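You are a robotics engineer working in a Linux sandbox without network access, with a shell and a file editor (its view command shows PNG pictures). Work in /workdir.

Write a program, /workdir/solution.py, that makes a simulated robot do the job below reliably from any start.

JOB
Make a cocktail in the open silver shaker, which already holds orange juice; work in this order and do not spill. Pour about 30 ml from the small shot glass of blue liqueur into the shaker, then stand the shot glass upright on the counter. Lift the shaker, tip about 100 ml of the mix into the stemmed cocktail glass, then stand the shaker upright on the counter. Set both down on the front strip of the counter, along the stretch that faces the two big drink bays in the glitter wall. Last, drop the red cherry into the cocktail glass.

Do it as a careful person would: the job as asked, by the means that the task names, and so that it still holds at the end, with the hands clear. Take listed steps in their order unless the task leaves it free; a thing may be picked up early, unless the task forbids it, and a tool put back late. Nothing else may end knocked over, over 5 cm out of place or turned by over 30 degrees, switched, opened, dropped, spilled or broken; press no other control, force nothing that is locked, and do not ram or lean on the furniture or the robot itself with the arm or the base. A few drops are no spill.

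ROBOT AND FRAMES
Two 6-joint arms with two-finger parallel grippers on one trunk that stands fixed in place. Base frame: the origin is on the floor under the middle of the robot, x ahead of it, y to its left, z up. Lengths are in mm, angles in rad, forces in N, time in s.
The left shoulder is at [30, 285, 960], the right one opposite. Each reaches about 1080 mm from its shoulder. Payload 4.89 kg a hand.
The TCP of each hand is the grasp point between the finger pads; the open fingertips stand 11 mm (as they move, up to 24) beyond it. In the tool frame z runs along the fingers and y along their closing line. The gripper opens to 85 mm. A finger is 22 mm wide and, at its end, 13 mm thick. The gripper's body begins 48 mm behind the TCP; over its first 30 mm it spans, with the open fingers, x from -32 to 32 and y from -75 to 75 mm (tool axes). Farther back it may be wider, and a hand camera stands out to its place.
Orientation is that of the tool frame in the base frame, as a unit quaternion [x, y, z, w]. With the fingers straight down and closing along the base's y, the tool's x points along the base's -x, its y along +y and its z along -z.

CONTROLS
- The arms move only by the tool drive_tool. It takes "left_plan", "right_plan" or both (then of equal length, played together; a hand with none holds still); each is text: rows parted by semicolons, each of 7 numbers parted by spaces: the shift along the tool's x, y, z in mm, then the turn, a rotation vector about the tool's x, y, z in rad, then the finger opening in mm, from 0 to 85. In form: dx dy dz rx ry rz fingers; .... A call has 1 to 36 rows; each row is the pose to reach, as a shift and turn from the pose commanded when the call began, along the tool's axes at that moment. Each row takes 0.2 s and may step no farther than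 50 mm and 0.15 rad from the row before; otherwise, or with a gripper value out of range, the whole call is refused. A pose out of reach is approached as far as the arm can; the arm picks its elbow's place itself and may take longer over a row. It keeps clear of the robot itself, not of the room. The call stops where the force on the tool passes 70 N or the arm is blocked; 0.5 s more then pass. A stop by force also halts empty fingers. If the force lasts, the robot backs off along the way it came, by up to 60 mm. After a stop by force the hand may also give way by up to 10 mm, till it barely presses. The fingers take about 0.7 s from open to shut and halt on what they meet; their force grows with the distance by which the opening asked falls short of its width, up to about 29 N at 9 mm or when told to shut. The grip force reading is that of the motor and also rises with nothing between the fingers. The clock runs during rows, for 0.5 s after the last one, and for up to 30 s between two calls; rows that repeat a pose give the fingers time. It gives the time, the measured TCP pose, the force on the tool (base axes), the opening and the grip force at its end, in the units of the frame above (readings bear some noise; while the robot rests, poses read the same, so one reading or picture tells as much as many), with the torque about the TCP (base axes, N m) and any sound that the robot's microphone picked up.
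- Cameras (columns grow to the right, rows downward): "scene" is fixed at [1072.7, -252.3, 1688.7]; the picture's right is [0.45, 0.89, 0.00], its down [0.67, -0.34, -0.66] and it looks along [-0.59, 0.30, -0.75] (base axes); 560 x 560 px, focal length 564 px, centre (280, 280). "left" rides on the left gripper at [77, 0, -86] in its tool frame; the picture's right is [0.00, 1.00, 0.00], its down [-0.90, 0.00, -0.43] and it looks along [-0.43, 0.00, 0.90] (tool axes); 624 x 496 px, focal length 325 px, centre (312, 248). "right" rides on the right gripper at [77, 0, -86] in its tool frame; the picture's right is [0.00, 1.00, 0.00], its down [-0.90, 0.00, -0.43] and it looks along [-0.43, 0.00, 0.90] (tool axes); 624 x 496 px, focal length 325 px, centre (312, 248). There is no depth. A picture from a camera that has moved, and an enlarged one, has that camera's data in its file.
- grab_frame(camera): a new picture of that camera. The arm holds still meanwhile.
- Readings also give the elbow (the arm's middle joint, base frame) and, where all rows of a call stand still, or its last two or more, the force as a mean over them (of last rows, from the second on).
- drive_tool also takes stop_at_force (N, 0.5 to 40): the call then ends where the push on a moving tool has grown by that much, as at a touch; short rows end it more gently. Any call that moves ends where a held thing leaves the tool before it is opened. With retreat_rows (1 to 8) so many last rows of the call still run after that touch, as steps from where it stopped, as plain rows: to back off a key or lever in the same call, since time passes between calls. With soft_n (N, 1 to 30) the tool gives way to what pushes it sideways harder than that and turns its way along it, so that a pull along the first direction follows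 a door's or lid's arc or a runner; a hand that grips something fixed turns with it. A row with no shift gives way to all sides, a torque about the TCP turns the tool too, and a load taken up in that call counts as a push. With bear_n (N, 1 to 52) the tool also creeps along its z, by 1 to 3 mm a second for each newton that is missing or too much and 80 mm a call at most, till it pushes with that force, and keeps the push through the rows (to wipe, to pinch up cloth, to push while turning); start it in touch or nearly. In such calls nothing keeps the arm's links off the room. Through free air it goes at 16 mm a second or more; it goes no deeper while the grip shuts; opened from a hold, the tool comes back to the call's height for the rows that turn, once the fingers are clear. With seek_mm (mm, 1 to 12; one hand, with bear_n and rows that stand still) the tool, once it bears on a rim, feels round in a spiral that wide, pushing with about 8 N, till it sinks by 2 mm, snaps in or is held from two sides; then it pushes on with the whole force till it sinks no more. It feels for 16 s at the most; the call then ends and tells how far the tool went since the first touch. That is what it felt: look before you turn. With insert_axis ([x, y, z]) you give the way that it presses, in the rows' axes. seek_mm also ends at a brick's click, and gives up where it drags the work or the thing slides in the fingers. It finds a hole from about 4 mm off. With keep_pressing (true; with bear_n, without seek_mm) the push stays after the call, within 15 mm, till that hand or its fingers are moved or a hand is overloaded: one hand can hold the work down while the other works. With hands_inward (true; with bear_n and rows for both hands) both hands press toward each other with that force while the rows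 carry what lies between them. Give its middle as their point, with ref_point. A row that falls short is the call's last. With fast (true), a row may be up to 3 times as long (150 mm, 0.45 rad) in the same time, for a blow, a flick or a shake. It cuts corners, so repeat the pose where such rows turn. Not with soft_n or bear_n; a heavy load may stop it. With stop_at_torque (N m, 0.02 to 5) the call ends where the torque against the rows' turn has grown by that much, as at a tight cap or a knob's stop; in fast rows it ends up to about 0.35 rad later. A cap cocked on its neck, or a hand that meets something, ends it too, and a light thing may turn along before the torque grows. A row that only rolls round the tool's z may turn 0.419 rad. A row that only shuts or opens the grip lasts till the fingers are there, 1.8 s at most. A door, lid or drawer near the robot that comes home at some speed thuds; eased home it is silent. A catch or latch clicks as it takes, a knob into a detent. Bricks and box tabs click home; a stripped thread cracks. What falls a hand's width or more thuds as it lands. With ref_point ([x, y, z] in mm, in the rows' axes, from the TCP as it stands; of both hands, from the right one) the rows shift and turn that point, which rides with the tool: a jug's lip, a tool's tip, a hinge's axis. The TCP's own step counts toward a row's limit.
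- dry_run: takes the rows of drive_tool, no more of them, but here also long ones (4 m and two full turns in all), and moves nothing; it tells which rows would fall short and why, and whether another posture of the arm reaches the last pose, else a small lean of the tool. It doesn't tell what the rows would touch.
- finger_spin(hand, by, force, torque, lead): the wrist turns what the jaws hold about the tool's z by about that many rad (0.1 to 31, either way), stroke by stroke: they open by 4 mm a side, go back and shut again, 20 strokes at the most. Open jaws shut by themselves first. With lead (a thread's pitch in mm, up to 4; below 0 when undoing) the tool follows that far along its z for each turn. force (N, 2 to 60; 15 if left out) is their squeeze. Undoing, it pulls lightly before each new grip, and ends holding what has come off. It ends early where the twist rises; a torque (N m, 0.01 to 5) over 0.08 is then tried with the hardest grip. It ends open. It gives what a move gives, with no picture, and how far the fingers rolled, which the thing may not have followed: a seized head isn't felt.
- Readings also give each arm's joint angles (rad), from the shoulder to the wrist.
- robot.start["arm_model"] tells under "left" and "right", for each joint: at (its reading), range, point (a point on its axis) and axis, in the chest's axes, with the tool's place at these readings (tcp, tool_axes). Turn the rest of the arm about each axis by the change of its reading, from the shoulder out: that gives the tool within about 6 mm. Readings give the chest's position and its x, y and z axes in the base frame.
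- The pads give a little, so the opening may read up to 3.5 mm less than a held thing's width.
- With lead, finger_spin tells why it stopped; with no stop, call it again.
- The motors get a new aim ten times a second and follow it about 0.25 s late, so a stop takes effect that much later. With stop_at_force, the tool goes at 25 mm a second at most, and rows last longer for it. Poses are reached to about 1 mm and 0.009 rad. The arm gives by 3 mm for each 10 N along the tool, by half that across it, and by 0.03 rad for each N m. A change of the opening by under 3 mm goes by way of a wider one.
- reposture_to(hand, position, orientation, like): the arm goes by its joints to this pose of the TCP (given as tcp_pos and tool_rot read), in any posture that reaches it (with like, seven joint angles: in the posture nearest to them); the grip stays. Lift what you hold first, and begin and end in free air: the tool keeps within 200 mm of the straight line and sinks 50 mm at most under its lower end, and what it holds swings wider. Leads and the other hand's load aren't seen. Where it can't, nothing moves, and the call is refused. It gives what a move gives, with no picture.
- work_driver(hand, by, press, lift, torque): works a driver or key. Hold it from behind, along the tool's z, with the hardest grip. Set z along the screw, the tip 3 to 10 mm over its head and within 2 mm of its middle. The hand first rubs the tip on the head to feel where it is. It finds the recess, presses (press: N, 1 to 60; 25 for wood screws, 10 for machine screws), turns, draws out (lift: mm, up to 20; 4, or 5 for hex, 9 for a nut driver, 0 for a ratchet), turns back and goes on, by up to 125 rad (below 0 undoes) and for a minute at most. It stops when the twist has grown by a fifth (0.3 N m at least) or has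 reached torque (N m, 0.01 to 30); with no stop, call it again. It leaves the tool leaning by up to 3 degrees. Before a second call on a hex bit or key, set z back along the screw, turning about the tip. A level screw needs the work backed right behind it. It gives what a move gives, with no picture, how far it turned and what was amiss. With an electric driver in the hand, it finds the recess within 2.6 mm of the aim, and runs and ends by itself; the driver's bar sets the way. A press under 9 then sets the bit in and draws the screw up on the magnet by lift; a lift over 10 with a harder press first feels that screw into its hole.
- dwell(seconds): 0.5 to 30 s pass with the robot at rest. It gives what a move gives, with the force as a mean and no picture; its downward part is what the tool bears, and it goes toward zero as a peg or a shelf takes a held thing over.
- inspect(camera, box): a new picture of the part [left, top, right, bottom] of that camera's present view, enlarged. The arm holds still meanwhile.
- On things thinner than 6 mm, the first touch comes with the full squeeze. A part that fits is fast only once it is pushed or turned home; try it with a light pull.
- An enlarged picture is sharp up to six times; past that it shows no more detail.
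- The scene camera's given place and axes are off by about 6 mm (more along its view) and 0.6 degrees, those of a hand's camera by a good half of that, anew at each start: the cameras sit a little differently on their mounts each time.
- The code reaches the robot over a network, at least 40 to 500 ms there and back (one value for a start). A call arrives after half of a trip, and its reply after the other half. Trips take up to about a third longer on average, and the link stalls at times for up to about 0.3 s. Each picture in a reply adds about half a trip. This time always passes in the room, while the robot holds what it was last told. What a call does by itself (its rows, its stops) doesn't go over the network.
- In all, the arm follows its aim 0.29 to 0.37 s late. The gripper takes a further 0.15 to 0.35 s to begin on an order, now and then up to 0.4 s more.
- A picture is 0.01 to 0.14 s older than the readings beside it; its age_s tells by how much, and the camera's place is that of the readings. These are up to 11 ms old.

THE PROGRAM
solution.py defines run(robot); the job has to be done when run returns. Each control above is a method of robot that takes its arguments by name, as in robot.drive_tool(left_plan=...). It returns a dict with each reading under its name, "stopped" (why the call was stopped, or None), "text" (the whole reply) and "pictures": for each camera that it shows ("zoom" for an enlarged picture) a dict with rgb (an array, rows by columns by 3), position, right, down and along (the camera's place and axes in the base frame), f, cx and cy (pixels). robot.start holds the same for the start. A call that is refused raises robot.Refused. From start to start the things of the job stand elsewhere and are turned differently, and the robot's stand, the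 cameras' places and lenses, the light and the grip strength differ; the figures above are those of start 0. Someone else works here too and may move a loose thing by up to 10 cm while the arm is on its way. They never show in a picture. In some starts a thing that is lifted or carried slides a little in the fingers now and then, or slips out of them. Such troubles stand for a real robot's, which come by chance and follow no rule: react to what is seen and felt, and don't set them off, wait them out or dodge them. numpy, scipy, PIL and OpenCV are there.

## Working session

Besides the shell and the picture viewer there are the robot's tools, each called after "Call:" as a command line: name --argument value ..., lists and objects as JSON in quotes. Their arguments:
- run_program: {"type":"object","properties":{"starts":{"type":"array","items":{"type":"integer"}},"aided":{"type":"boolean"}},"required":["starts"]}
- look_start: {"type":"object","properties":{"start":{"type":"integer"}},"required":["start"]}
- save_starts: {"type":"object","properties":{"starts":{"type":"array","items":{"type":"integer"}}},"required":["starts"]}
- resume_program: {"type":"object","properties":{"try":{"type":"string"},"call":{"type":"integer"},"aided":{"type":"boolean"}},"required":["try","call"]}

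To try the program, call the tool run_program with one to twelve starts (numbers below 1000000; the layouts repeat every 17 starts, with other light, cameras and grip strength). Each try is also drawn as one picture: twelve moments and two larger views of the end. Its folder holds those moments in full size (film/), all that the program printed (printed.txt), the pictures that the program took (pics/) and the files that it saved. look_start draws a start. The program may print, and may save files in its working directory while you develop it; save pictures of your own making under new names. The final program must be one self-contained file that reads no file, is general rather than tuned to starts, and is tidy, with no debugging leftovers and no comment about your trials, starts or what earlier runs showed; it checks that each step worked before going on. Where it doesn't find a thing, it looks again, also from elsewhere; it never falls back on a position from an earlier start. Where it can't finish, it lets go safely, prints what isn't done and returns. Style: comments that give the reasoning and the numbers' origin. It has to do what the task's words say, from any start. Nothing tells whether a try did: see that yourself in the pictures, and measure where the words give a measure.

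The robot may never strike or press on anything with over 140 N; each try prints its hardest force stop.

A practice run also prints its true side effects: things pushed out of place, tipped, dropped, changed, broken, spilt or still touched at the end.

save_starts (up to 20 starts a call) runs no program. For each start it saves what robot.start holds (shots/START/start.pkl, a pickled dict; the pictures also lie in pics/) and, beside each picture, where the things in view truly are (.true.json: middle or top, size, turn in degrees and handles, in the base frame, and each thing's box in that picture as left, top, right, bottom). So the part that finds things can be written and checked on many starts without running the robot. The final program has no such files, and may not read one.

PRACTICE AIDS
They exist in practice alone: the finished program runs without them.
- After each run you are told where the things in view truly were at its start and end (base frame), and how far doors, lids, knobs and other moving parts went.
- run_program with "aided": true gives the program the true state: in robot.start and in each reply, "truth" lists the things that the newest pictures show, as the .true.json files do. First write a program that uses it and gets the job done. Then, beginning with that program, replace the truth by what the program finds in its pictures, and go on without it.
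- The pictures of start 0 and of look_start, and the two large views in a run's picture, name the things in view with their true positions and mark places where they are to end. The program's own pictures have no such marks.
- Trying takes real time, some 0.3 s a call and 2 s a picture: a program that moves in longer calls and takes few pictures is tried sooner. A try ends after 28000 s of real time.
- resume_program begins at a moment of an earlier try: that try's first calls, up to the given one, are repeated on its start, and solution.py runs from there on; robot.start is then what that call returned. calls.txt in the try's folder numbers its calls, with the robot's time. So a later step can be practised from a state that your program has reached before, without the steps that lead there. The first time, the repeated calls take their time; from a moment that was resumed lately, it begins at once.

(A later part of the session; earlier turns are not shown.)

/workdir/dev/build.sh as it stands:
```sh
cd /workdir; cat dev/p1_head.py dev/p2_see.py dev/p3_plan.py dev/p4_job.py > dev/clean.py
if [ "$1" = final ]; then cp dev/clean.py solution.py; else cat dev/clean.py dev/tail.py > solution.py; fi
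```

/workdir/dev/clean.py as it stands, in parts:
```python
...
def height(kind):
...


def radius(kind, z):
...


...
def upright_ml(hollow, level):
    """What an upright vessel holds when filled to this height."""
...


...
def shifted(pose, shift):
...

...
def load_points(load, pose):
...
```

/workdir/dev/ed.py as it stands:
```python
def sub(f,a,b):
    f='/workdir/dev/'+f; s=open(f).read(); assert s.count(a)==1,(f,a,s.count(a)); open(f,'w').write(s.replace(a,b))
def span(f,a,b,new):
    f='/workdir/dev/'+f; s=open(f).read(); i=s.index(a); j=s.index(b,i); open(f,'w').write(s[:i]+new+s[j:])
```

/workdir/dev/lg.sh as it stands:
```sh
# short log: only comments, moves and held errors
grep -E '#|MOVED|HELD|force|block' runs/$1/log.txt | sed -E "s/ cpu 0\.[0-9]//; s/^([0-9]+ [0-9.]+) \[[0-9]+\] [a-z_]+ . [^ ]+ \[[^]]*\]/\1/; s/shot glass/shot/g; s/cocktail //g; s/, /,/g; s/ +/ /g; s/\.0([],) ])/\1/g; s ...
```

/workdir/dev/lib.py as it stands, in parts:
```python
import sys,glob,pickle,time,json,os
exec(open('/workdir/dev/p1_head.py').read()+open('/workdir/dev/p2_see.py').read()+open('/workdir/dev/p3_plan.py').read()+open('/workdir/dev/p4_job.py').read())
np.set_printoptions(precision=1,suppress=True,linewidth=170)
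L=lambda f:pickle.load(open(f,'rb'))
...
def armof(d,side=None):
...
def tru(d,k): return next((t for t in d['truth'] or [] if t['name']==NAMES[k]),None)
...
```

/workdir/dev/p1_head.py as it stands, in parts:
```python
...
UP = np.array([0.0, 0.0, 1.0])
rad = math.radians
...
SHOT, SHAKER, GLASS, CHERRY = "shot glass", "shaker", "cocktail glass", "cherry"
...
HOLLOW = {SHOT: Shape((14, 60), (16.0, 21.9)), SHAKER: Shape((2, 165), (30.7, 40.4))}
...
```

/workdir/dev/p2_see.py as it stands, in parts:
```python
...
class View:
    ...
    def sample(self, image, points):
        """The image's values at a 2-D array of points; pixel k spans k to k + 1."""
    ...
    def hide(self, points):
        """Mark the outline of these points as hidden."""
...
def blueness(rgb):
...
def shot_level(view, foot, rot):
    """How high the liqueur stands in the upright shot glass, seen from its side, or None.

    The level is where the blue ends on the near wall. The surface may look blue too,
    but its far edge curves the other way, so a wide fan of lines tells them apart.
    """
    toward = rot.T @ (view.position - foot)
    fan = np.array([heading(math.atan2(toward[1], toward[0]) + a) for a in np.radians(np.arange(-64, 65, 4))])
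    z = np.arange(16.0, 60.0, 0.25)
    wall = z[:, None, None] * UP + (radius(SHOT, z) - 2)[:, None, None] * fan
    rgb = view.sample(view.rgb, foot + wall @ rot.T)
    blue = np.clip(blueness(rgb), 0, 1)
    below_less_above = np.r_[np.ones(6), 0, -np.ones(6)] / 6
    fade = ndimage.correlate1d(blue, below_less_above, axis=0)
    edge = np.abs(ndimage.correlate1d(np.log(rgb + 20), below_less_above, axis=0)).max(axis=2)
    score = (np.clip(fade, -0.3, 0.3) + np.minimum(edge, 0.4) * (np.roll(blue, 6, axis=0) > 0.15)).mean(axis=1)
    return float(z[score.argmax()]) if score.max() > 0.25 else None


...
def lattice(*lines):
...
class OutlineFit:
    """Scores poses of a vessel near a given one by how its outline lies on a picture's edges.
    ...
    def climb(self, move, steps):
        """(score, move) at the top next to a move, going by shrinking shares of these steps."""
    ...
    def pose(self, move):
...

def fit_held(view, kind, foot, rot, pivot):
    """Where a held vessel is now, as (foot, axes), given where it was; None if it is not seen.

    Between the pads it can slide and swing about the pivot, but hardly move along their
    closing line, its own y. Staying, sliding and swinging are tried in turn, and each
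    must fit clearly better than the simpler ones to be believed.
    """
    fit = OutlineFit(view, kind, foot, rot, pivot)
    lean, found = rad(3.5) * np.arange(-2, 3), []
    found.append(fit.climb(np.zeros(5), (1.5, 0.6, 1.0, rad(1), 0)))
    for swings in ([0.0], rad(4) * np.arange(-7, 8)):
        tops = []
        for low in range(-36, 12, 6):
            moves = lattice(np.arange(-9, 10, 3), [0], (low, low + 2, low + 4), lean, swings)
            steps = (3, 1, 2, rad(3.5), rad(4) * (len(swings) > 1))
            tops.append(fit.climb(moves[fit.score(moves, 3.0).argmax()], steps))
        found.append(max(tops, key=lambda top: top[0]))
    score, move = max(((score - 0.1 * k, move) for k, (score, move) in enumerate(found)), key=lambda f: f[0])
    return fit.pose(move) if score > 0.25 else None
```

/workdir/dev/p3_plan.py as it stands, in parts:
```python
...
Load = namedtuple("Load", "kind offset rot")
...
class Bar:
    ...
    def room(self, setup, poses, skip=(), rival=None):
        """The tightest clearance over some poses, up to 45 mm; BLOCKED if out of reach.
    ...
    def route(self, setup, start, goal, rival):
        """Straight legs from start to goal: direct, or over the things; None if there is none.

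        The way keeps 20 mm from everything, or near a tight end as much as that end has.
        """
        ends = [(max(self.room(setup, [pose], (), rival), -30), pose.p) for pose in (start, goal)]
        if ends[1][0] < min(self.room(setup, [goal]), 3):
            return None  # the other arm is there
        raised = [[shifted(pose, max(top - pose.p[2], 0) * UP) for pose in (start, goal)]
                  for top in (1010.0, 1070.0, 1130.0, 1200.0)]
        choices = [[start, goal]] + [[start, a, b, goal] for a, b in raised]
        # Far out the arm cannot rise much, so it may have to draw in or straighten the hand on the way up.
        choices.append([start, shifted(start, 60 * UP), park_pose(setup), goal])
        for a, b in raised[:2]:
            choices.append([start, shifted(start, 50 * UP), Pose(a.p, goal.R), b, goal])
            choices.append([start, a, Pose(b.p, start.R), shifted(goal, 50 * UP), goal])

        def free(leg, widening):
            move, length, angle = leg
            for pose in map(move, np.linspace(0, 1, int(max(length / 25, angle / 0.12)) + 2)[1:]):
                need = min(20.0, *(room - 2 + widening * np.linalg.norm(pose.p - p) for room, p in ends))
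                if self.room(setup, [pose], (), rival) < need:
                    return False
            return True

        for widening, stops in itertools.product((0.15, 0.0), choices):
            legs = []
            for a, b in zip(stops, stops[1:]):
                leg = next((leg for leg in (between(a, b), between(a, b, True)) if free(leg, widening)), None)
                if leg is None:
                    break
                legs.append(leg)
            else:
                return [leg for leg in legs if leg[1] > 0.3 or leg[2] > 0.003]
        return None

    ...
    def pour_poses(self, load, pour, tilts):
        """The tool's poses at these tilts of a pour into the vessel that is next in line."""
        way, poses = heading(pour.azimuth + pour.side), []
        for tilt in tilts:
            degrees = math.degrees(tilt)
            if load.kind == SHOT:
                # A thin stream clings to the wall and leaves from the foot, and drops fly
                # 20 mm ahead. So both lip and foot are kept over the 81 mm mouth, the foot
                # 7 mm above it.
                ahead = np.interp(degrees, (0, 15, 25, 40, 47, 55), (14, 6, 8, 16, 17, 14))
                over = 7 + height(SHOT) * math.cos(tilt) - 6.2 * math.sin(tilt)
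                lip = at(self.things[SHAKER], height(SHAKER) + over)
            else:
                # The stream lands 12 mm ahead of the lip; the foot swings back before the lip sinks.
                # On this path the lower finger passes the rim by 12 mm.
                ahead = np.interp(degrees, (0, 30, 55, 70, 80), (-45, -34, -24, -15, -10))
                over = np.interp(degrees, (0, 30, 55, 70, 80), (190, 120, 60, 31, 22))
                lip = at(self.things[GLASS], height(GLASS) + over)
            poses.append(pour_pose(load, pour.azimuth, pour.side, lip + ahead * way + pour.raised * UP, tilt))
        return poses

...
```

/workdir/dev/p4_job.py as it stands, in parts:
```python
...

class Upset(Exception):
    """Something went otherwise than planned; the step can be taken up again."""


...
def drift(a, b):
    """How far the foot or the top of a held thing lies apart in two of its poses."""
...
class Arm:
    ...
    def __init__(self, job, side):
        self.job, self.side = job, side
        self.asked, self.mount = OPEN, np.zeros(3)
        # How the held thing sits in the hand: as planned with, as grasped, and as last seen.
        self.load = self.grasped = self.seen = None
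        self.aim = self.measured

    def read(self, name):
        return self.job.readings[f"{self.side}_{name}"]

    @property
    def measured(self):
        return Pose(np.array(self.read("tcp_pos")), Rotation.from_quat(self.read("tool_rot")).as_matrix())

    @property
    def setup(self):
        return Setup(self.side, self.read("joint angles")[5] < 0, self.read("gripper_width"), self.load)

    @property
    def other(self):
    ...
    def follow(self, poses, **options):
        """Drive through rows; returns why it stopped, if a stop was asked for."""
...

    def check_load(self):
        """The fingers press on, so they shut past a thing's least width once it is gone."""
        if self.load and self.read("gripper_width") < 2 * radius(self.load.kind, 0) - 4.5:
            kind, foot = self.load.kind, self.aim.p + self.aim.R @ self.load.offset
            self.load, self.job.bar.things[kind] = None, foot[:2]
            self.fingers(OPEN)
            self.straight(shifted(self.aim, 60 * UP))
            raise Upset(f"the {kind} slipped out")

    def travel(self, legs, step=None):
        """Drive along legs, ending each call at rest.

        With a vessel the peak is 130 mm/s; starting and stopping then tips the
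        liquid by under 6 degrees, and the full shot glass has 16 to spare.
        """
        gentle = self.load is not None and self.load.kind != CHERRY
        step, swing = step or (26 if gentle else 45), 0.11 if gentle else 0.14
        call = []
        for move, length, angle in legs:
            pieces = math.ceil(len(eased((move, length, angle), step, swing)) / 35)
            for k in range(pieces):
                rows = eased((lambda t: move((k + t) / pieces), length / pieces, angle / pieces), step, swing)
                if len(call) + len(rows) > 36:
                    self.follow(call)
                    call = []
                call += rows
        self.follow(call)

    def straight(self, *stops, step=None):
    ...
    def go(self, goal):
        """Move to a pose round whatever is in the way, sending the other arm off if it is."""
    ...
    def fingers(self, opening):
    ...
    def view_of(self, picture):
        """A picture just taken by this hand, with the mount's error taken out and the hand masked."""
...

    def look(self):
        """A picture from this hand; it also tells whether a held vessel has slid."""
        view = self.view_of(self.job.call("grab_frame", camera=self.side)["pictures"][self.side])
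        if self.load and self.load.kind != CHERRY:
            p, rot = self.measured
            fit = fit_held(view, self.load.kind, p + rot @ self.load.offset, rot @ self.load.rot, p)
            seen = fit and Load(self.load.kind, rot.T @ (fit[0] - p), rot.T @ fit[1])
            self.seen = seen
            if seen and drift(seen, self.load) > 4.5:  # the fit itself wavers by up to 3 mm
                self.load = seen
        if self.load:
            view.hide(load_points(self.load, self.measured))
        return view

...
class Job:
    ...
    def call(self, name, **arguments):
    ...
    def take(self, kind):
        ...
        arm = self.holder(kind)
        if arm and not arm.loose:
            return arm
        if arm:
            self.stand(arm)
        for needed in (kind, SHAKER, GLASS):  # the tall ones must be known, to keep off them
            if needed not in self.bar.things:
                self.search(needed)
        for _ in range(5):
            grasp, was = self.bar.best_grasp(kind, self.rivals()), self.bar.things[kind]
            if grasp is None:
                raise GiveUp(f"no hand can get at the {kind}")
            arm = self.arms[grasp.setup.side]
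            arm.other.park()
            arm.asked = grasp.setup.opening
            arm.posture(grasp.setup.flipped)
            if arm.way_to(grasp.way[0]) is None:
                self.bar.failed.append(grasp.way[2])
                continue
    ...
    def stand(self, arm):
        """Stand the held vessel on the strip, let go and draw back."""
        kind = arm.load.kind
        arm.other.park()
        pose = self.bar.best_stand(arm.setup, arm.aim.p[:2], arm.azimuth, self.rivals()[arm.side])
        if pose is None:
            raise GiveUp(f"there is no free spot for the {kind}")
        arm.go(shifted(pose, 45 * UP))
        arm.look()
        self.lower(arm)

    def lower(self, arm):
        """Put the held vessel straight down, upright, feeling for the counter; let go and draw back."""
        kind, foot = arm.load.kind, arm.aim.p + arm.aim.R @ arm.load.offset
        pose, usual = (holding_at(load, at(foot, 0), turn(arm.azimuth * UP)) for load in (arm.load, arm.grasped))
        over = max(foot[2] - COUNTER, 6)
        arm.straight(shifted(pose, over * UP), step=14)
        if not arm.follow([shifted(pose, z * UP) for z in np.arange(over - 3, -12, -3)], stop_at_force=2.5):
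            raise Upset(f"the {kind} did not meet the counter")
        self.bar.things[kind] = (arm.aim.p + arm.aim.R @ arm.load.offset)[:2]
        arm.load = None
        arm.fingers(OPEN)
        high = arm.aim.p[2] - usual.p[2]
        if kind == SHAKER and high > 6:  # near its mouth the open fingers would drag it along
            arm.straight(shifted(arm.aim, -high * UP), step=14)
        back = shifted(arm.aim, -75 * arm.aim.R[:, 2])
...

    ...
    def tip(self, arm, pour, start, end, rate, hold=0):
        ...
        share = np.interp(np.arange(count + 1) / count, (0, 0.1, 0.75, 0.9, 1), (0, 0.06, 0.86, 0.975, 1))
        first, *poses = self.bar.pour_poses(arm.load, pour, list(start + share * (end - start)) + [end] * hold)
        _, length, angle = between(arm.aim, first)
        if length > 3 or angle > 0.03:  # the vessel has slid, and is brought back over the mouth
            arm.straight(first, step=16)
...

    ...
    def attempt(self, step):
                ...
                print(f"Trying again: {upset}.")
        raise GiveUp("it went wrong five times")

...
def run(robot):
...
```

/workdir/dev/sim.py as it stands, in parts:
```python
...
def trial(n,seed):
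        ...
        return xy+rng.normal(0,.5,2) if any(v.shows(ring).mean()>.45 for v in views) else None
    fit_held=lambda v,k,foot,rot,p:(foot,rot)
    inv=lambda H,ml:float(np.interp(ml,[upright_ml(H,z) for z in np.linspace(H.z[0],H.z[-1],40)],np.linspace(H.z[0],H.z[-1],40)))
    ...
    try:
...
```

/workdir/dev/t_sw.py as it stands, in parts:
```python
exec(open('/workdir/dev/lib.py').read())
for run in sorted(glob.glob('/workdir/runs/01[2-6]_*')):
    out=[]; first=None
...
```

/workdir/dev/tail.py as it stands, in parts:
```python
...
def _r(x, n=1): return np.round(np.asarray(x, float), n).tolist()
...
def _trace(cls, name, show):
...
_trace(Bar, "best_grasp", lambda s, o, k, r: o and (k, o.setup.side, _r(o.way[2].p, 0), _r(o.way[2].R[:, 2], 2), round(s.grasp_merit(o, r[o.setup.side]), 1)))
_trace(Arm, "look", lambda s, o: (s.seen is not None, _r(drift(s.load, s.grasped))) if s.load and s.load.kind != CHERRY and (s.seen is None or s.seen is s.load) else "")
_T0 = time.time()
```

```bash
cd /workdir && python3 - <<'E'
exec(open('dev/ed.py').read())
span('p2_see.py','    z = np.arange(16.0, 60.0, 0.25)','    blue = np.clip(blueness(rgb), 0, 1)','''    z = np.arange(16.0, 60.0, 0.25)
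    out = (radius(SHOT, z) - 2)[:, None, None] * fan
    slant = out @ rot[2] / rot[2, 2]  # the surface stays level where the glass leans
    rgb = view.sample(view.rgb, foot + (out + (z[:, None] - slant)[..., None] * UP) @ rot.T)
''')
s=open('dev/p2_see.py').read(); i=s.index('def fit_held(')
s=s[:i]+'''def fit_held(view, kind, foot, rot, pivot):
    """Where a held vessel is now, as (foot, axes), given where it was; None if it is not seen.

    Between the pads it can slide, and swing about the pivot, but hardly move along their
    closing line, its own y. Creeping, sliding and sliding with a swing are tried in turn,
    and each must fit clearly better than the simpler ones to be believed.
    """
    fit = OutlineFit(view, kind, foot, rot, pivot)
    moves = lattice((-2, 0, 2), [0], (-1.5, 0, 1.5), [0], rad(1) * np.arange(-12, 13) if kind == SHOT else [0])
    far = np.abs(moves[:, 0]) + np.abs(moves[:, 2]) + 0.5 * np.degrees(np.abs(moves[:, 4]))
    found = [fit.climb(moves[(fit.score(moves, 1.5) - 0.01 * far).argmax()], (1.0, 0.6, 0.7, rad(1), rad(0.7)))]
    for swings in ([0.0], rad(4) * np.arange(-7, 8)):
        tops = []
        for low in range(-42, 12, 6) if kind == SHOT else range(-60, 18, 6):
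            moves = lattice(np.arange(-9, 10, 3), [0], (low, low + 2, low + 4), rad(3.5) * np.arange(-2, 3), swings)
            steps = (3, 1, 2, rad(3.5), rad(4) * (len(swings) > 1))
            tops.append(fit.climb(moves[fit.score(moves, 3.0).argmax()], steps))
        found.append(max(tops, key=lambda top: top[0]))
    score, move = max(((score - 0.1 * k, move) for k, (score, move) in enumerate(found)), key=lambda f: f[0])
    return fit.pose(move) if score > 0.25 else None
'''
open('dev/p2_see.py','w').write(s)
span('p4_job.py','    def look(self):','    @property\n    def loose','''    def see_load(self, view):
        """Bring up to date how the held vessel sits in the hand."""
        (p, rot), load = self.measured, self.load
        pivot = p + PAD_TOP[load.kind] * rot @ load.rot[:, 2]
        fit = fit_held(view, load.kind, p + rot @ load.offset, rot @ load.rot, pivot)
        self.seen = fit and Load(load.kind, rot.T @ (fit[0] - p), rot.T @ fit[1])
        if self.seen and drift(self.seen, load) > WAVER[load.kind]:
            self.load = self.seen

    def look(self):
        """A picture from this hand; it also tells whether a held vessel has slid."""
        view = self.view_of(self.job.call("grab_frame", camera=self.side)["pictures"][self.side])
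        if self.load and self.load.kind != CHERRY:
            self.see_load(view)
        if self.load:
            view.hide(load_points(self.load, self.measured))
        return view

''')
sub('p4_job.py','''class Upset(Exception):''','''# The vessels widen upward, so the pads bear with their top edges, this far over the TCP.
PAD_TOP = {SHOT: 23.0, SHAKER: 11.0}
WAVER = {SHOT: 2.5, SHAKER: 4.5}  # how much the fit of a held vessel differs between pictures


class Upset(Exception):''')
E
cat > dev/t_h.py <<'E'
exec(open('/workdir/dev/lib.py').read())
from multiprocessing import Pool
cv2.setNumThreads(1)
K=SHOT if sys.argv[1]=='shot' else SHAKER
def one(run):
    out=[]; cur=None; prev=None
    for f in sorted(glob.glob(run+'/v*.pkl')):
        d=L(f); ld=d['loads'].get(d['side'])
        if not ld or ld[0]!=K: continue
        arm=armof(d)
        if 'take' in d['who'] and d['who'][-3:][0]=='take' or cur is None: cur=g=arm.load
        arm.load=cur; v=arm.view_of(d['pic']); arm.see_load(v); cur=arm.load; p,R=arm.measured
        t=tru(d,K); s=arm.seen; txt=f[-7:-4].lstrip('0')+':'
        if s is None: out.append(txt+'None'); continue
        rv=np.degrees(Rotation.from_matrix(g.rot.T@cur.rot).as_rotvec()); dz=(g.rot.T@(cur.offset-g.offset))[2]
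        txt+=f'{rv[1]:.0f}°'+(f'z{dz:.0f}' if abs(dz)>4 else '')
        if t:
            e=np.linalg.norm(p+R@(cur.offset+cur.rot[:,2]*height(K)/2)-t['centre']); txt+=f'e{e:.0f}' if e>2.5 else ''
            dt=math.degrees(math.acos(min(1,(R@cur.rot)[2,2])))-t['tilt']; txt+=f't{dt:.0f}' if abs(dt)>2.5 else ''
        if K==SHOT and 'shot_ml' in d['who']:
            lv=shot_level(v,p+R@s.offset,R@s.rot); txt+=f'[{upright_ml(HOLLOW[SHOT],lv):.1f}]' if lv else '[?]'
        out.append(txt)
    if K==SHAKER: out=[o for o in out if not o.endswith(':0°')]
    return run.split('/')[-1][:3]+'_'+run.split('start')[1]+' '+' '.join(o if K==SHAKER else o.split(':')[1] for o in out).replace('-0°','0').replace('°','')[:260]
with Pool(2) as P: print('\n'.join(P.map(one,sorted(r for a in sys.argv[2:] for r in glob.glob('/workdir/runs/'+a)),1)))
E
time OMP_NUM_THREADS=1 python3 dev/t_h.py shot '011_start0' '01[2456]_*'
```

```text
011_0 0 2 4t4[42.9] 4t4 5e4t5[19.3] 5e5t5
012_1 0 0[41.5] 0 0 0[15.6] 0
012_3 0e3 0e3[41.5] 0 0 0[17.2] -2
012_6 -1 -1[40.8] -1 -1 -3[16.4] -3
012_9 -1 -1[41.2] -1 -1 -1[14.8] -1
014_10 8e3t8 8e3t8[46.4] 8e4t8 8e3t6 -3e9[7.5] -3e9t-3
014_11 1 1[41.5] 5e3t4 8t7 8t8[12.6] 8t7
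014_12 0 0[41.5] 0 0 0[12.1] 0
014_13 -1 -1[40.8] -1 -1 -1[10.6] -1
014_14 0 0[41.5] 3 8t3 8[12.6] 8t-3
014_15 0 0[41.2] 0 0 0[10.4] 0
014_5 0 0[41.2] 0 0 0[10.9] -2
014_8 0 0[41.9] 4e3t4 4e3t4 4e3t4[12.6] 4e4t4
015_10 0 0[42.5] -2 -2 -2[11.1] -2
015_15 0 0[41.5] 0 0 0[11.8] 0
015_16 0 4t3[42.9] 4t3 4t4 4t3[12.6] 4e5t4
015_5 0 0[41.5]
016_103 0 0[41.5] 0 0 0[10.9] 0
016_105 4 4[42.5] 4 1 1[11.1] 3
016_107 0 0[41.9] 0 0 -3[13.6] -3
016_109 0 0[41.2] -2 -2 -2[12.8] -4
016_111 -1 -1[41.2] -1 -1 -1[12.1] -1
016_114 0 0[41.5] 0 0 0[10.1] 0
016_116 2 2[43.2] 8 10 10[8.2] 8
016_117 0 0[41.5] 0 0 0[11.6] -2
real	1m27.036s
user	2m39.753s
sys	0m5.734s
```

```bash
cd /workdir && time OMP_NUM_THREADS=1 python3 dev/t_h.py shaker '012_start6' '013_start3' '01[456]_*' | awk 'NF>1'
```

```text
012_6 104:0z-35e3
013_3 62:-2z-24 75:2e37t-5 99:1e3 103:1e3 106:1e3 109:1 112:1e3 115:1 118:1e3 126:1e4
014_11 55:0e3 57:0e3 60:0e3 66:0e3 72:0e3 78:0e4
014_12 85:0e3t-5
014_14 45:0e5 53:0e5
014_5 44:0z15e14 52:0z15e14
014_8 44:0z-39 88:0z5e3
016_103 47:0z-32 60:-7z-31 80:2 83:2 87:2 90:-5 93:-5 96:-5 99:-5 106:-5
016_105 52:-5z-41 55:-5z-41
016_107 51:-5z-49 53:-3z-49 62:-3z-70 65:-3z-69 84:0z-47 86:0z-47 95:-4z-32
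016_111 55:-1 58:-1 61:-1 64:-1 67:-1 70:-1 73:-1 76:-1 84:0
016_116 81:2
real	2m43.069s
user	5m0.853s
sys	0m10.148s
```

```bash
cd /workdir && python3 - <<'E'
exec(open('dev/ed.py').read())
s=open('dev/p2_see.py').read(); i=s.index('def fit_held(')
s=s[:i]+'''def fit_held(view, kind, foot, rot, pivot, settled):
    """Where a held vessel is now, as (foot, axes), given where it was; None if it is not seen.

    Between the pads it can slide, and swing about the pivot, but hardly move along their
    closing line, its own y. Staying, sliding and sliding with a swing are tried in turn,
    and each must fit clearly better than the simpler ones to be believed.

    A small shift and a small swing look alike. So staying allows for a shift only
    until the vessel's place in the hand is settled, and from then on for a swing.
    """
    fit = OutlineFit(view, kind, foot, rot, pivot)
    if settled:
        moves = lattice([0], [0], [0], [0], rad(1) * np.arange(-12, 13))
        scores = fit.score(moves, 1.5) - 0.003 * np.degrees(np.abs(moves[:, 4]))
        move = moves[scores.argmax()]
        found = [(fit.climb(move, (0.7, 0.6, 0.7, rad(1), 0))[0], move)]
    else:
        found = [fit.climb(np.zeros(5), (1.5, 0.6, 1.0, rad(1), 0))]
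    for swings in ([0.0], rad(4) * np.arange(-7, 8)):
        tops = []
        for low in range(-36, 12, 6):
            moves = lattice(np.arange(-9, 10, 3), [0], (low, low + 2, low + 4), rad(3.5) * np.arange(-2, 3), swings)
            steps = (3, 1, 2, rad(3.5), rad(4) * (len(swings) > 1))
            tops.append(fit.climb(moves[fit.score(moves, 3.0).argmax()], steps))
        found.append(max(tops, key=lambda top: top[0]))
    score, move = max(((score - 0.1 * k, move) for k, (score, move) in enumerate(found)), key=lambda f: f[0])
    return fit.pose(move) if score > 0.25 else None
'''
open('dev/p2_see.py','w').write(s)
span('p4_job.py','    def see_load(self, view):','    def look(self):','''    def see_load(self, view):
        """Bring up to date how the held vessel sits in the hand.

        The light shot glass may creep round the pads' top edges, 23 mm over the TCP, and
        each degree of that changes the pour by 0.6 ml. The shaker hangs straight, but its
        fit wavers by up to 3 mm, so only more than that is believed.
        """
        (p, rot), load, shot = self.measured, self.load, self.load.kind == SHOT
        fit = fit_held(view, load.kind, p + rot @ load.offset, rot @ load.rot,
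                       p + (23 if shot else 0) * rot @ load.rot[:, 2], shot and load is not self.grasped)
        self.seen = fit and Load(load.kind, rot.T @ (fit[0] - p), rot.T @ fit[1])
        if self.seen and (shot or drift(self.seen, load) > 4.5):
            self.load = self.seen

''')
span('p4_job.py','# The vessels widen upward','class Upset','')
span('p4_job.py','    def check_load(self):','    def travel(','''    def check_load(self):
        """Tell by the fingers' opening whether the held thing is gone, or has slid far.

        The fingers press on, so they shut past a thing's least width once it is gone. The
        shaker widens by 1 mm in 8.5, so it pushes them apart as it slides down; its facets
        alone change the opening by up to 1.4 mm.
        """
        width, before = self.read("gripper_width"), self.width
        self.width = width
        if self.load and self.load.kind == SHAKER and width - before > 2.2:
            self.load = self.load._replace(offset=self.load.offset - 8.5 * (width - before - 0.5) * self.load.rot[:, 2])
        if self.load and width < 2 * radius(self.load.kind, 0) - 4.5:
            kind, foot = self.load.kind, self.aim.p + self.aim.R @ self.load.offset
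            self.load, self.job.bar.things[kind] = None, foot[:2]
            self.fingers(OPEN)
            self.straight(shifted(self.aim, 60 * UP))
            raise Upset(f"the {kind} slipped out")

''')
sub('p4_job.py','''        self.asked, self.mount = OPEN, np.zeros(3)
''','''        self.asked = self.width = OPEN  # the fingers' opening, as asked for and as last read
        self.mount = np.zeros(3)  # how far the camera sits from its given place
''')
sub('t_h.py','''        arm.load=cur; v=''','''        w=arm.read('gripper_width')
        if cur is g and prev is not g: 
            ws=[float(l.split(']')[2].split()[0]) for l in open(run+'/log.txt') if 'take/fingers' in l and int(l.split()[0])<int(f[-7:-4])]; arm.width=ws[-1]; prev=g
        else: arm.width=lastw
        lastw=w; arm.load=cur; arm.grasped=g; arm.check_load(); v=''')
sub('t_h.py',"if 'take' in d['who'] and d['who'][-3:][0]=='take' or cur is None: cur=g=arm.load","if [x for x in d['who'] if x!='new'][-2:]==['take','look'] or cur is None: cur=g=arm.load")
E
OMP_NUM_THREADS=1 python3 dev/t_h.py shot '011_start0' '01[2456]_*'; OMP_NUM_THREADS=1 python3 dev/t_h.py shaker '012_start6' '013_start3' '01[456]_*' | awk 'NF>1'
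```

```text
011_0 0 0 1[42.2] 1 1[18.3] 1
012_1 0 0[41.2] 0 0 -1[15.9] -1
012_3 0 0[41.5] 1 1 -2[17.7] -2
012_6 0 0[40.8] -1 -1 -2[15.1] -2
012_9 0 0[41.2] 0 0 0[14.6] -1
014_10 0 -2[42.2] -2 -3 -2[10.9] -3
014_11 0 1[41.9] 1 1 1[12.8] 1
014_12 0 0[42.2] 1 1 1[11.8] 0
014_13 0 0[41.2] 0 0 0[10.1] 0
014_14 0 0[41.5] 3 6 6[12.6] 5
014_15 0 0[41.2] 0 0 0[9.9] 0
014_5 0 0[41.2] 0 1 0[11.3] -1
014_8 0 0[41.9] 1 1 1[11.6] 1
015_10 0 -2[41.9] -2 -2 -2[10.4] -2
015_15 0 0[41.5] 0 0 -1[12.1] 0
015_16 0 0[42.2] 0 0 1[11.6] 0
015_5 0 0[41.2]
016_103 0 0[41.2] -1 0 0[11.1] 0
016_105 0 1[42.5] 1 1 1[11.8] 0
016_107 0 -1[41.5] -1 -1 -1[13.1] -1
016_109 0 0[40.8] -3 -2 -4[12.8] -4
016_111 0 0[41.2] 0 0 0[11.6] -3
016_114 0 0[41.5] 0 1 0[9.9] 0
016_116 0 1[42.9] 3 11 10[7.8] 9
016_117 0 0[41.2] 0 0 2[12.8] 0
012_6 104:0z-38e6
013_3 62:0z-25e3 75:-7z-38 99:0z5 103:0z5 106:0z5 109:0z5 112:0z5 115:0z5 118:0z5 126:0z6
014_11 57:0e3 60:0e3 72:0e3 78:0e4
014_12 85:0e3t-3
014_8 44:0z-40e3 88:0z5e3
016_103 47:0z-32 60:-7z-30 83:0z6 87:0z6 90:0z6 93:0z6 96:0z6 99:0z6 106:0z6
016_105 52:-5z-40 55:-5z-40
016_107 51:-4z-50 53:-4z-48 62:-4z-67 65:-4z-67 84:0z-46 86:0z-47 95:0z-84
```

```bash
cd /workdir && python3 - <<'E'
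exec(open('dev/ed.py').read())
span('p3_plan.py','''        The way keeps 20 mm from everything''','''        raised = [[''','''        The way keeps 20 mm from everything, or near a tight end as much as that end has.
        Under a carried vessel 40 mm more stay free, since it may slide down in the fingers.
        """
        setups = [setup]
        if setup.load and setup.load.kind != CHERRY:
            sunk = setup.load._replace(offset=setup.load.offset - 40 * setup.load.rot[:, 2])
            setups.append(setup._replace(load=sunk))
        ends = [[(max(self.room(s, [pose], (), rival), -30), pose.p) for pose in (start, goal)] for s in setups]
        if ends[0][1][0] < min(self.room(setup, [goal]), 3):
            return None  # the other arm is there
''')
sub('p3_plan.py','''                need = min(20.0, *(room - 2 + widening * np.linalg.norm(pose.p - p) for room, p in ends))
                if self.room(setup, [pose], (), rival) < need:
                    return False
''','''                for s, both in zip(setups, ends):
                    need = min(20.0, *(room - 2 + widening * np.linalg.norm(pose.p - p) for room, p in both))
                    if self.room(s, [pose], (), rival) < need:
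                        return False
''')
sub('p3_plan.py','''                # On this path the lower finger passes the rim by 12 mm.
                ahead = np.interp(degrees, (0, 30, 55, 70, 80), (-45, -34, -24, -15, -10))''','''                # On this path the lower finger passes the rim by 12 mm, and upright it hangs
                # 20 mm to the side of the glass.
                ahead = np.interp(degrees, (0, 30, 55, 70, 80), (-62, -36, -24, -15, -10))''')
sub('p4_job.py','''        arm.go(shifted(pose, 45 * UP))
        arm.look()''','''        arm.go(shifted(pose, 60 * UP))
        arm.look()''')
sub('p4_job.py','''        over = max(foot[2] - COUNTER, 6)
        arm.straight(shifted(pose, over * UP), step=14)
        if not arm.follow([shifted(pose, z * UP) for z in np.arange(over - 3, -12, -3)], stop_at_force=2.5):''','''        over, under = max(foot[2] - COUNTER, 6), max(pose.p[2] - usual.p[2], 0) + 12
        arm.straight(shifted(pose, over * UP), step=14)
        if not arm.follow([shifted(pose, z * UP) for z in np.arange(over - 3, -under, -3)], stop_at_force=2.5):''')
sub('p4_job.py','''        first, *poses = self.bar.pour_poses(arm.load, pour, list(start + share * (end - start)) + [end] * hold)
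''','''        load = arm.grasped if arm.loose else arm.load  # after a long slide the hand keeps to its known way
        first, *poses = self.bar.pour_poses(load, pour, list(start + share * (end - start)) + [end] * hold)
''')
sub('p4_job.py','''        for _ in range(5):
            try:
                return step()''','''        for _ in range(8):
            try:
                return step()''')
sub('p4_job.py','went wrong five times','went wrong eight times')
sub('sim.py','fit_held=lambda v,k,foot,rot,p:(foot,rot)','fit_held=lambda v,k,foot,rot,p,s:(foot,rot)')
s=open('dev/tail.py').read(); i=s.index('_trace(Arm, "look"'); j=s.index('_T0 =')
s=s[:i]+'_trace(Arm, "look", lambda s, o: (s.seen is not None, _r(drift(s.load, s.grasped))) if s.load and s.load.kind != CHERRY and (s.seen is None or s.seen is s.load and drift(s.load, s.grasped) > 4.5) else "")\n'+s[j:]
open('dev/tail.py','w').write(s)
E
OMP_NUM_THREADS=1 python3 dev/sim.py "[]" "[0,1,2,5,6,9,10]" | cut -c1-250
```

```text
L1 s0 BAD d110 [] (12.5, 'things', 'take/close_in/feel') calls 12 cpu 3 ['Not done, because it went wrong eight times: pouring the liqueur and standing the shot glass; pouring the drink and standing the shaker; dropping in the cherry.', 'Trying again
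L1 s6 BAD d110 ['shak->[816, 124]'] (12.6, 'things', '<module>/Pool/__init__/_repopulate_pool/_repopulate_pool_static/start/_Popen/__init__/_launch/_bootstrap/run/worker/starmapstar/trial/run/wind_up/stand/lower/fingers') calls 12 cpu 3 ['Not done, b
L1 s10 BAD d250 ['shak->[758, 169]'] (12.5, 'things', '<module>/Pool/__init__/_repopulate_pool/_repopulate_pool_static/start/_Popen/__init__/_launch/_bootstrap/run/worker/starmapstar/trial/run/wind_up/stand/lower/fingers') calls 12 cpu 3 ['Not done, 
116 of 119
```

```bash
cd /workdir && python3 dev/t_y.py 1 0 2>&1 | head -5 | cut -c1-400
```

```text
NOROUTE left False 47.5 shot glass [662.7 138.6 893. ] [ 0.5 -0.1 -0.9] [-0.8  0.2 -0.5] -> [ 739.9  122.  1085. ] [ 0.3  0.4 -0.9] [-0.6 -0.6 -0.5] room [23.1, 45.0] [23.1, 45.0] {'shake': array([747.1, 129.9]), 'cockt': array([ 667.7, -257.4]), 'cherr': array([ 634.1, -123.3])}
   up 30 [21.3, 45.0]
   up 60 [19.6, 45.0]
   up 120 [25.7, 45.0]
   up 200 [45.0, np.float64(13.4)]
```

```bash
cd /workdir && python3 - <<'E'
exec(open('dev/ed.py').read())
sub('p3_plan.py','def free(leg, widening):','def free(leg, margin, widening):')
sub('p3_plan.py','need = min(20.0, *(room','need = min(margin, *(room')
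sub('p3_plan.py','''        for widening, stops in itertools.product((0.15, 0.0), choices):''','''        for care, stops in itertools.product(((20, 0.15), (14, 0.0), (7, 0.0)), choices):''')
sub('p3_plan.py','if free(leg, widening)), None)','if free(leg, *care)), None)')
sub('p3_plan.py','The way keeps 20 mm from everything, or near a tight end as much as that end has.','The way keeps 20 mm from everything if it can, and near a tight end as much as that end has.')
E
OMP_NUM_THREADS=1 python3 dev/sim.py "[]" "[0,1,2,4,6,10]" | cut -c1-250; sh dev/build.sh
```

```text
102 of 102
```

Call:
run_program --starts '[105,107,116,120,122,124,127,129]' --aided true

```text
start 105: the program ran to its end; ended at 227 s after 106 calls; force stops 0; side effects: none; picture: runs/020_start105/film.png
truly, at the start (base frame, mm): shot glass middle [628.0, 301.0, 850.0], turned 71.0 degrees; cocktail shaker middle [902.0, 147.0, 903.0], turned 92.0 degrees; bar counter front top [780.0, 300.0, 820.0], turned -90.0 degrees; cocktail glass middle [698.0, -219.0, 890.0], turned -84.0 degrees; cocktail cherry middle [834.0, -210.0, 829.0], turned 137.0 degrees
truly, at the end (base frame, mm): shot glass middle [688.0, 51.0, 850.0], turned 120.0 degrees; cocktail shaker middle [789.0, 123.0, 903.0], turned 67.0 degrees; bar counter front top [780.0, 300.0, 820.0], turned -90.0 degrees; cocktail glass middle [698.0, -219.0, 890.0], turned -84.0 degrees; cocktail cherry middle [691.0, -211.0, 922.0], turned 102.0 degrees; soda button middle [715.0, -490.0, 861.0], slid to -0.0 (shut 0.0, open 4.0)
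truly, parts that move: soda button slides from 0 (shut) to 4 (open) mm: -0 at the start, -0 to -0 on the way, -0 at the end; cola button slides from 0 (shut) to 4 (open) mm: -0 at the start, -0 to -0 on the way, -0 at the end; top tool unit drawer slides from 0 (shut) to 475 (open) mm: 0 at the start, 0 to 0 on the way, 0 at the end; second tool unit drawer slides from 0 (shut) to 475 (open) mm: 0 at the start, 0 to 0 on the way, 0 at the end
Poured 26 ml of liqueur and 103 ml of the mix.

start 107: the program ran to its end; ended at 210 s after 100 calls; force stops 0; side effects: none; picture: runs/020_start107/film.png
truly, at the start (base frame, mm): shot glass middle [640.0, 118.0, 850.0], turned -176.0 degrees; cocktail shaker middle [712.0, -18.0, 903.0], turned 75.0 degrees; bar counter front top [780.0, 250.0, 820.0], turned -90.0 degrees; cocktail glass middle [641.0, -367.0, 890.0], turned 51.0 degrees; cocktail cherry middle [771.0, -285.0, 829.0], turned -31.0 degrees
truly, at the end (base frame, mm): shot glass middle [713.0, 226.0, 850.0], turned -105.0 degrees; cocktail shaker middle [672.0, -76.0, 903.0], turned 53.0 degrees; bar counter front top [780.0, 250.0, 820.0], turned -90.0 degrees; cocktail glass middle [641.0, -367.0, 890.0], turned 51.0 degrees
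truly, parts that move: soda button slides from 0 (shut) to 4 (open) mm: -0 at the start, -0 to -0 on the way, -0 at the end; top tool unit drawer slides from 0 (shut) to 475 (open) mm: 0 at the start, 0 to 0 on the way, 0 at the end; second tool unit drawer slides from 0 (shut) to 475 (open) mm: 0 at the start, 0 to 0 on the way, 0 at the end; cola button slides from 0 (shut) to 4 (open) mm: -0 at the start, -0 to -0 on the way, -0 at the end; mixer main switch turns from 0 (shut) to 90 (open) degrees: 90 at the start, 90 to 90 on the way, 90 at the end; left stock cupboard door turns from 0 (shut) to 108 (open) degrees: 0 at the start, 0 to 0 on the way, 0 at the end
Poured 31 ml of liqueur and 100 ml of the mix.

start 116: the program ran to its end; ended at 232 s after 101 calls; force stops 0; side effects: none; picture: runs/020_start116/film.png
truly, at the start (base frame, mm): shot glass middle [773.0, 295.0, 850.0], turned -13.0 degrees; cocktail shaker middle [830.0, 17.0, 903.0], turned -163.0 degrees; bar counter front top [830.0, 250.0, 820.0], turned -90.0 degrees; cocktail glass middle [760.0, -180.0, 890.0], turned -149.0 degrees; cocktail cherry middle [696.0, -294.0, 829.0], turned -176.0 degrees
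truly, at the end (base frame, mm): shot glass middle [718.0, 225.0, 850.0], turned 28.0 degrees; cocktail shaker middle [878.0, 24.0, 903.0], turned -166.0 degrees; bar counter front top [830.0, 250.0, 820.0], turned -90.0 degrees; cocktail glass middle [760.0, -180.0, 890.0], turned -149.0 degrees
truly, parts that move: top tool unit drawer slides from 0 (shut) to 475 (open) mm: 0 at the start, 0 to 0 on the way, 0 at the end; second tool unit drawer slides from 0 (shut) to 475 (open) mm: 0 at the start, 0 to 0 on the way, 0 at the end; left stock cupboard door turns from 0 (shut) to 108 (open) degrees: 0 at the start, 0 to 0 on the way, 0 at the end
Poured 28 ml of liqueur and 103 ml of the mix.

start 120: the program ran to its end; ended at 245 s after 104 calls; force stops 0; side effects: none; picture: runs/020_start120/film.png
truly, at the start (base frame, mm): shot glass middle [663.0, 138.0, 850.0], turned 85.0 degrees; cocktail shaker middle [748.0, 130.0, 903.0], turned -173.0 degrees; bar counter front top [780.0, 300.0, 820.0], turned -90.0 degrees; cocktail glass middle [668.0, -259.0, 890.0], turned -45.0 degrees; cocktail cherry middle [634.0, -125.0, 829.0], turned -2.0 degrees
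truly, at the end (base frame, mm): shot glass middle [669.0, 350.0, 850.0], turned 147.0 degrees; cocktail shaker middle [809.0, 23.0, 903.0], turned 160.0 degrees; bar counter front top [780.0, 300.0, 820.0], turned -90.0 degrees; cocktail glass middle [668.0, -259.0, 890.0], turned -45.0 degrees; soda button middle [715.0, -490.0, 861.0], slid to -0.0 (shut 0.0, open 4.0)
truly, parts that move: soda button slides from 0 (shut) to 4 (open) mm: -0 at the start, -0 to -0 on the way, -0 at the end; cola button slides from 0 (shut) to 4 (open) mm: -0 at the start, -0 to -0 on the way, -0 at the end; top tool unit drawer slides from 0 (shut) to 475 (open) mm: 0 at the start, 0 to 0 on the way, 0 at the end; second tool unit drawer slides from 0 (shut) to 475 (open) mm: 0 at the start, 0 to 0 on the way, 0 at the end
Poured 29 ml of liqueur and 103 ml of the mix.

start 122: the program ran to its end; ended at 203 s after 102 calls; force stops 0; side effects: none; picture: runs/020_start122/film.png
truly, at the start (base frame, mm): shot glass middle [628.0, 301.0, 850.0], turned 71.0 degrees; cocktail shaker middle [902.0, 147.0, 903.0], turned 92.0 degrees; bar counter front top [780.0, 300.0, 820.0], turned -90.0 degrees; cocktail glass middle [698.0, -219.0, 890.0], turned -84.0 degrees; cocktail cherry middle [834.0, -210.0, 829.0], turned 137.0 degrees
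truly, at the end (base frame, mm): shot glass middle [755.0, 324.0, 850.0], turned -10.0 degrees; cocktail shaker middle [757.0, 23.0, 903.0], turned 66.0 degrees; bar counter front top [780.0, 300.0, 820.0], turned -90.0 degrees; cocktail glass middle [698.0, -219.0, 890.0], turned -84.0 degrees; cocktail cherry middle [705.0, -227.0, 923.0], turned 59.0 degrees; soda button middle [715.0, -490.0, 861.0], slid to -0.0 (shut 0.0, open 4.0)
truly, parts that move: soda button slides from 0 (shut) to 4 (open) mm: -0 at the start, -0 to -0 on the way, -0 at the end; cola button slides from 0 (shut) to 4 (open) mm: -0 at the start, -0 to -0 on the way, -0 at the end; top tool unit drawer slides from 0 (shut) to 475 (open) mm: 0 at the start, 0 to 0 on the way, 0 at the end; second tool unit drawer slides from 0 (shut) to 475 (open) mm: 0 at the start, 0 to 0 on the way, 0 at the end; mixer main switch turns from 0 (shut) to 90 (open) degrees: 90 at the start, 90 to 90 on the way, 90 at the end
Trying again: the right arm fell short: None.
Poured 26 ml of liqueur and 108 ml of the mix.

start 124: the program ran to its end; ended at 222 s after 107 calls; force stops 0; side effects: none; picture: runs/020_start124/film.png
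truly, at the start (base frame, mm): shot glass middle [640.0, 118.0, 850.0], turned -176.0 degrees; cocktail shaker middle [712.0, -18.0, 903.0], turned 75.0 degrees; bar counter front top [780.0, 250.0, 820.0], turned -90.0 degrees; cocktail glass middle [641.0, -367.0, 890.0], turned 51.0 degrees; cocktail cherry middle [771.0, -285.0, 829.0], turned -31.0 degrees
truly, at the end (base frame, mm): shot glass middle [787.0, 200.0, 850.0], turned -108.0 degrees; cocktail shaker middle [668.0, -77.0, 903.0], turned 54.0 degrees; bar counter front top [780.0, 250.0, 820.0], turned -90.0 degrees; cocktail glass middle [641.0, -367.0, 890.0], turned 51.0 degrees
truly, parts that move: soda button slides from 0 (shut) to 4 (open) mm: -0 at the start, -0 to -0 on the way, -0 at the end; top tool unit drawer slides from 0 (shut) to 475 (open) mm: 0 at the start, 0 to 0 on the way, 0 at the end; second tool unit drawer slides from 0 (shut) to 475 (open) mm: 0 at the start, 0 to 0 on the way, 0 at the end; cola button slides from 0 (shut) to 4 (open) mm: -0 at the start, -0 to -0 on the way, -0 at the end; mixer main switch turns from 0 (shut) to 90 (open) degrees: 90 at the start, 90 to 90 on the way, 90 at the end; left stock cupboard door turns from 0 (shut) to 108 (open) degrees: 0 at the start, 0 to 0 on the way, 0 at the end
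Poured 30 ml of liqueur and 98 ml of the mix.

start 127: the program ran to its end; ended at 244 s after 103 calls; force stops 0; side effects: none; picture: runs/020_start127/film.png
truly, at the start (base frame, mm): shot glass middle [709.0, 222.0, 850.0], turned -99.0 degrees; cocktail shaker middle [820.0, 102.0, 903.0], turned 76.0 degrees; bar counter front top [830.0, 350.0, 820.0], turned -90.0 degrees; cocktail glass middle [694.0, -197.0, 890.0], turned 144.0 degrees; cocktail cherry middle [917.0, -262.0, 829.0], turned 92.0 degrees
truly, at the end (base frame, mm): shot glass middle [759.0, 324.0, 850.0], turned -31.0 degrees; cocktail shaker middle [820.0, 0.0, 903.0], turned 54.0 degrees; bar counter front top [830.0, 350.0, 820.0], turned -90.0 degrees; cocktail glass middle [694.0, -197.0, 890.0], turned 144.0 degrees; cocktail cherry middle [685.0, -187.0, 923.0], turned 68.0 degrees
truly, parts that move: soda button slides from 0 (shut) to 4 (open) mm: -0 at the start, -0 to -0 on the way, -0 at the end; cola button slides from 0 (shut) to 4 (open) mm: -0 at the start, -0 to -0 on the way, -0 at the end; top tool unit drawer slides from 0 (shut) to 475 (open) mm: 0 at the start, 0 to 0 on the way, 0 at the end; second tool unit drawer slides from 0 (shut) to 475 (open) mm: 0 at the start, 0 to 0 on the way, 0 at the end; third tool unit drawer slides from 0 (shut) to 475 (open) mm: 0 at the start, 0 to 0 on the way, 0 at the end
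Poured 29 ml of liqueur and 91 ml of the mix.

start 129: the program ran to its end; ended at 197 s after 101 calls; force stops 0; side effects: none; picture: runs/020_start129/film.png
truly, at the start (base frame, mm): shot glass middle [805.0, 190.0, 850.0], turned 104.0 degrees; cocktail shaker middle [887.0, 3.0, 903.0], turned -156.0 degrees; bar counter front top [830.0, 300.0, 820.0], turned -90.0 degrees; cocktail glass middle [827.0, -227.0, 890.0], turned -16.0 degrees; cocktail cherry middle [799.0, -365.0, 829.0], turned -96.0 degrees
truly, at the end (base frame, mm): shot glass middle [820.0, 227.0, 850.0], turned 32.0 degrees; cocktail shaker middle [862.0, -2.0, 903.0], turned -156.0 degrees; bar counter front top [830.0, 300.0, 820.0], turned -90.0 degrees; cocktail glass middle [827.0, -227.0, 890.0], turned -16.0 degrees
truly, parts that move: soda button slides from 0 (shut) to 4 (open) mm: -0 at the start, -0 to -0 on the way, -0 at the end; top tool unit drawer slides from 0 (shut) to 475 (open) mm: 0 at the start, 0 to 0 on the way, 0 at the end; second tool unit drawer slides from 0 (shut) to 475 (open) mm: 0 at the start, 0 to 0 on the way, 0 at the end
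Poured 34 ml of liqueur and 100 ml of the mix.
```

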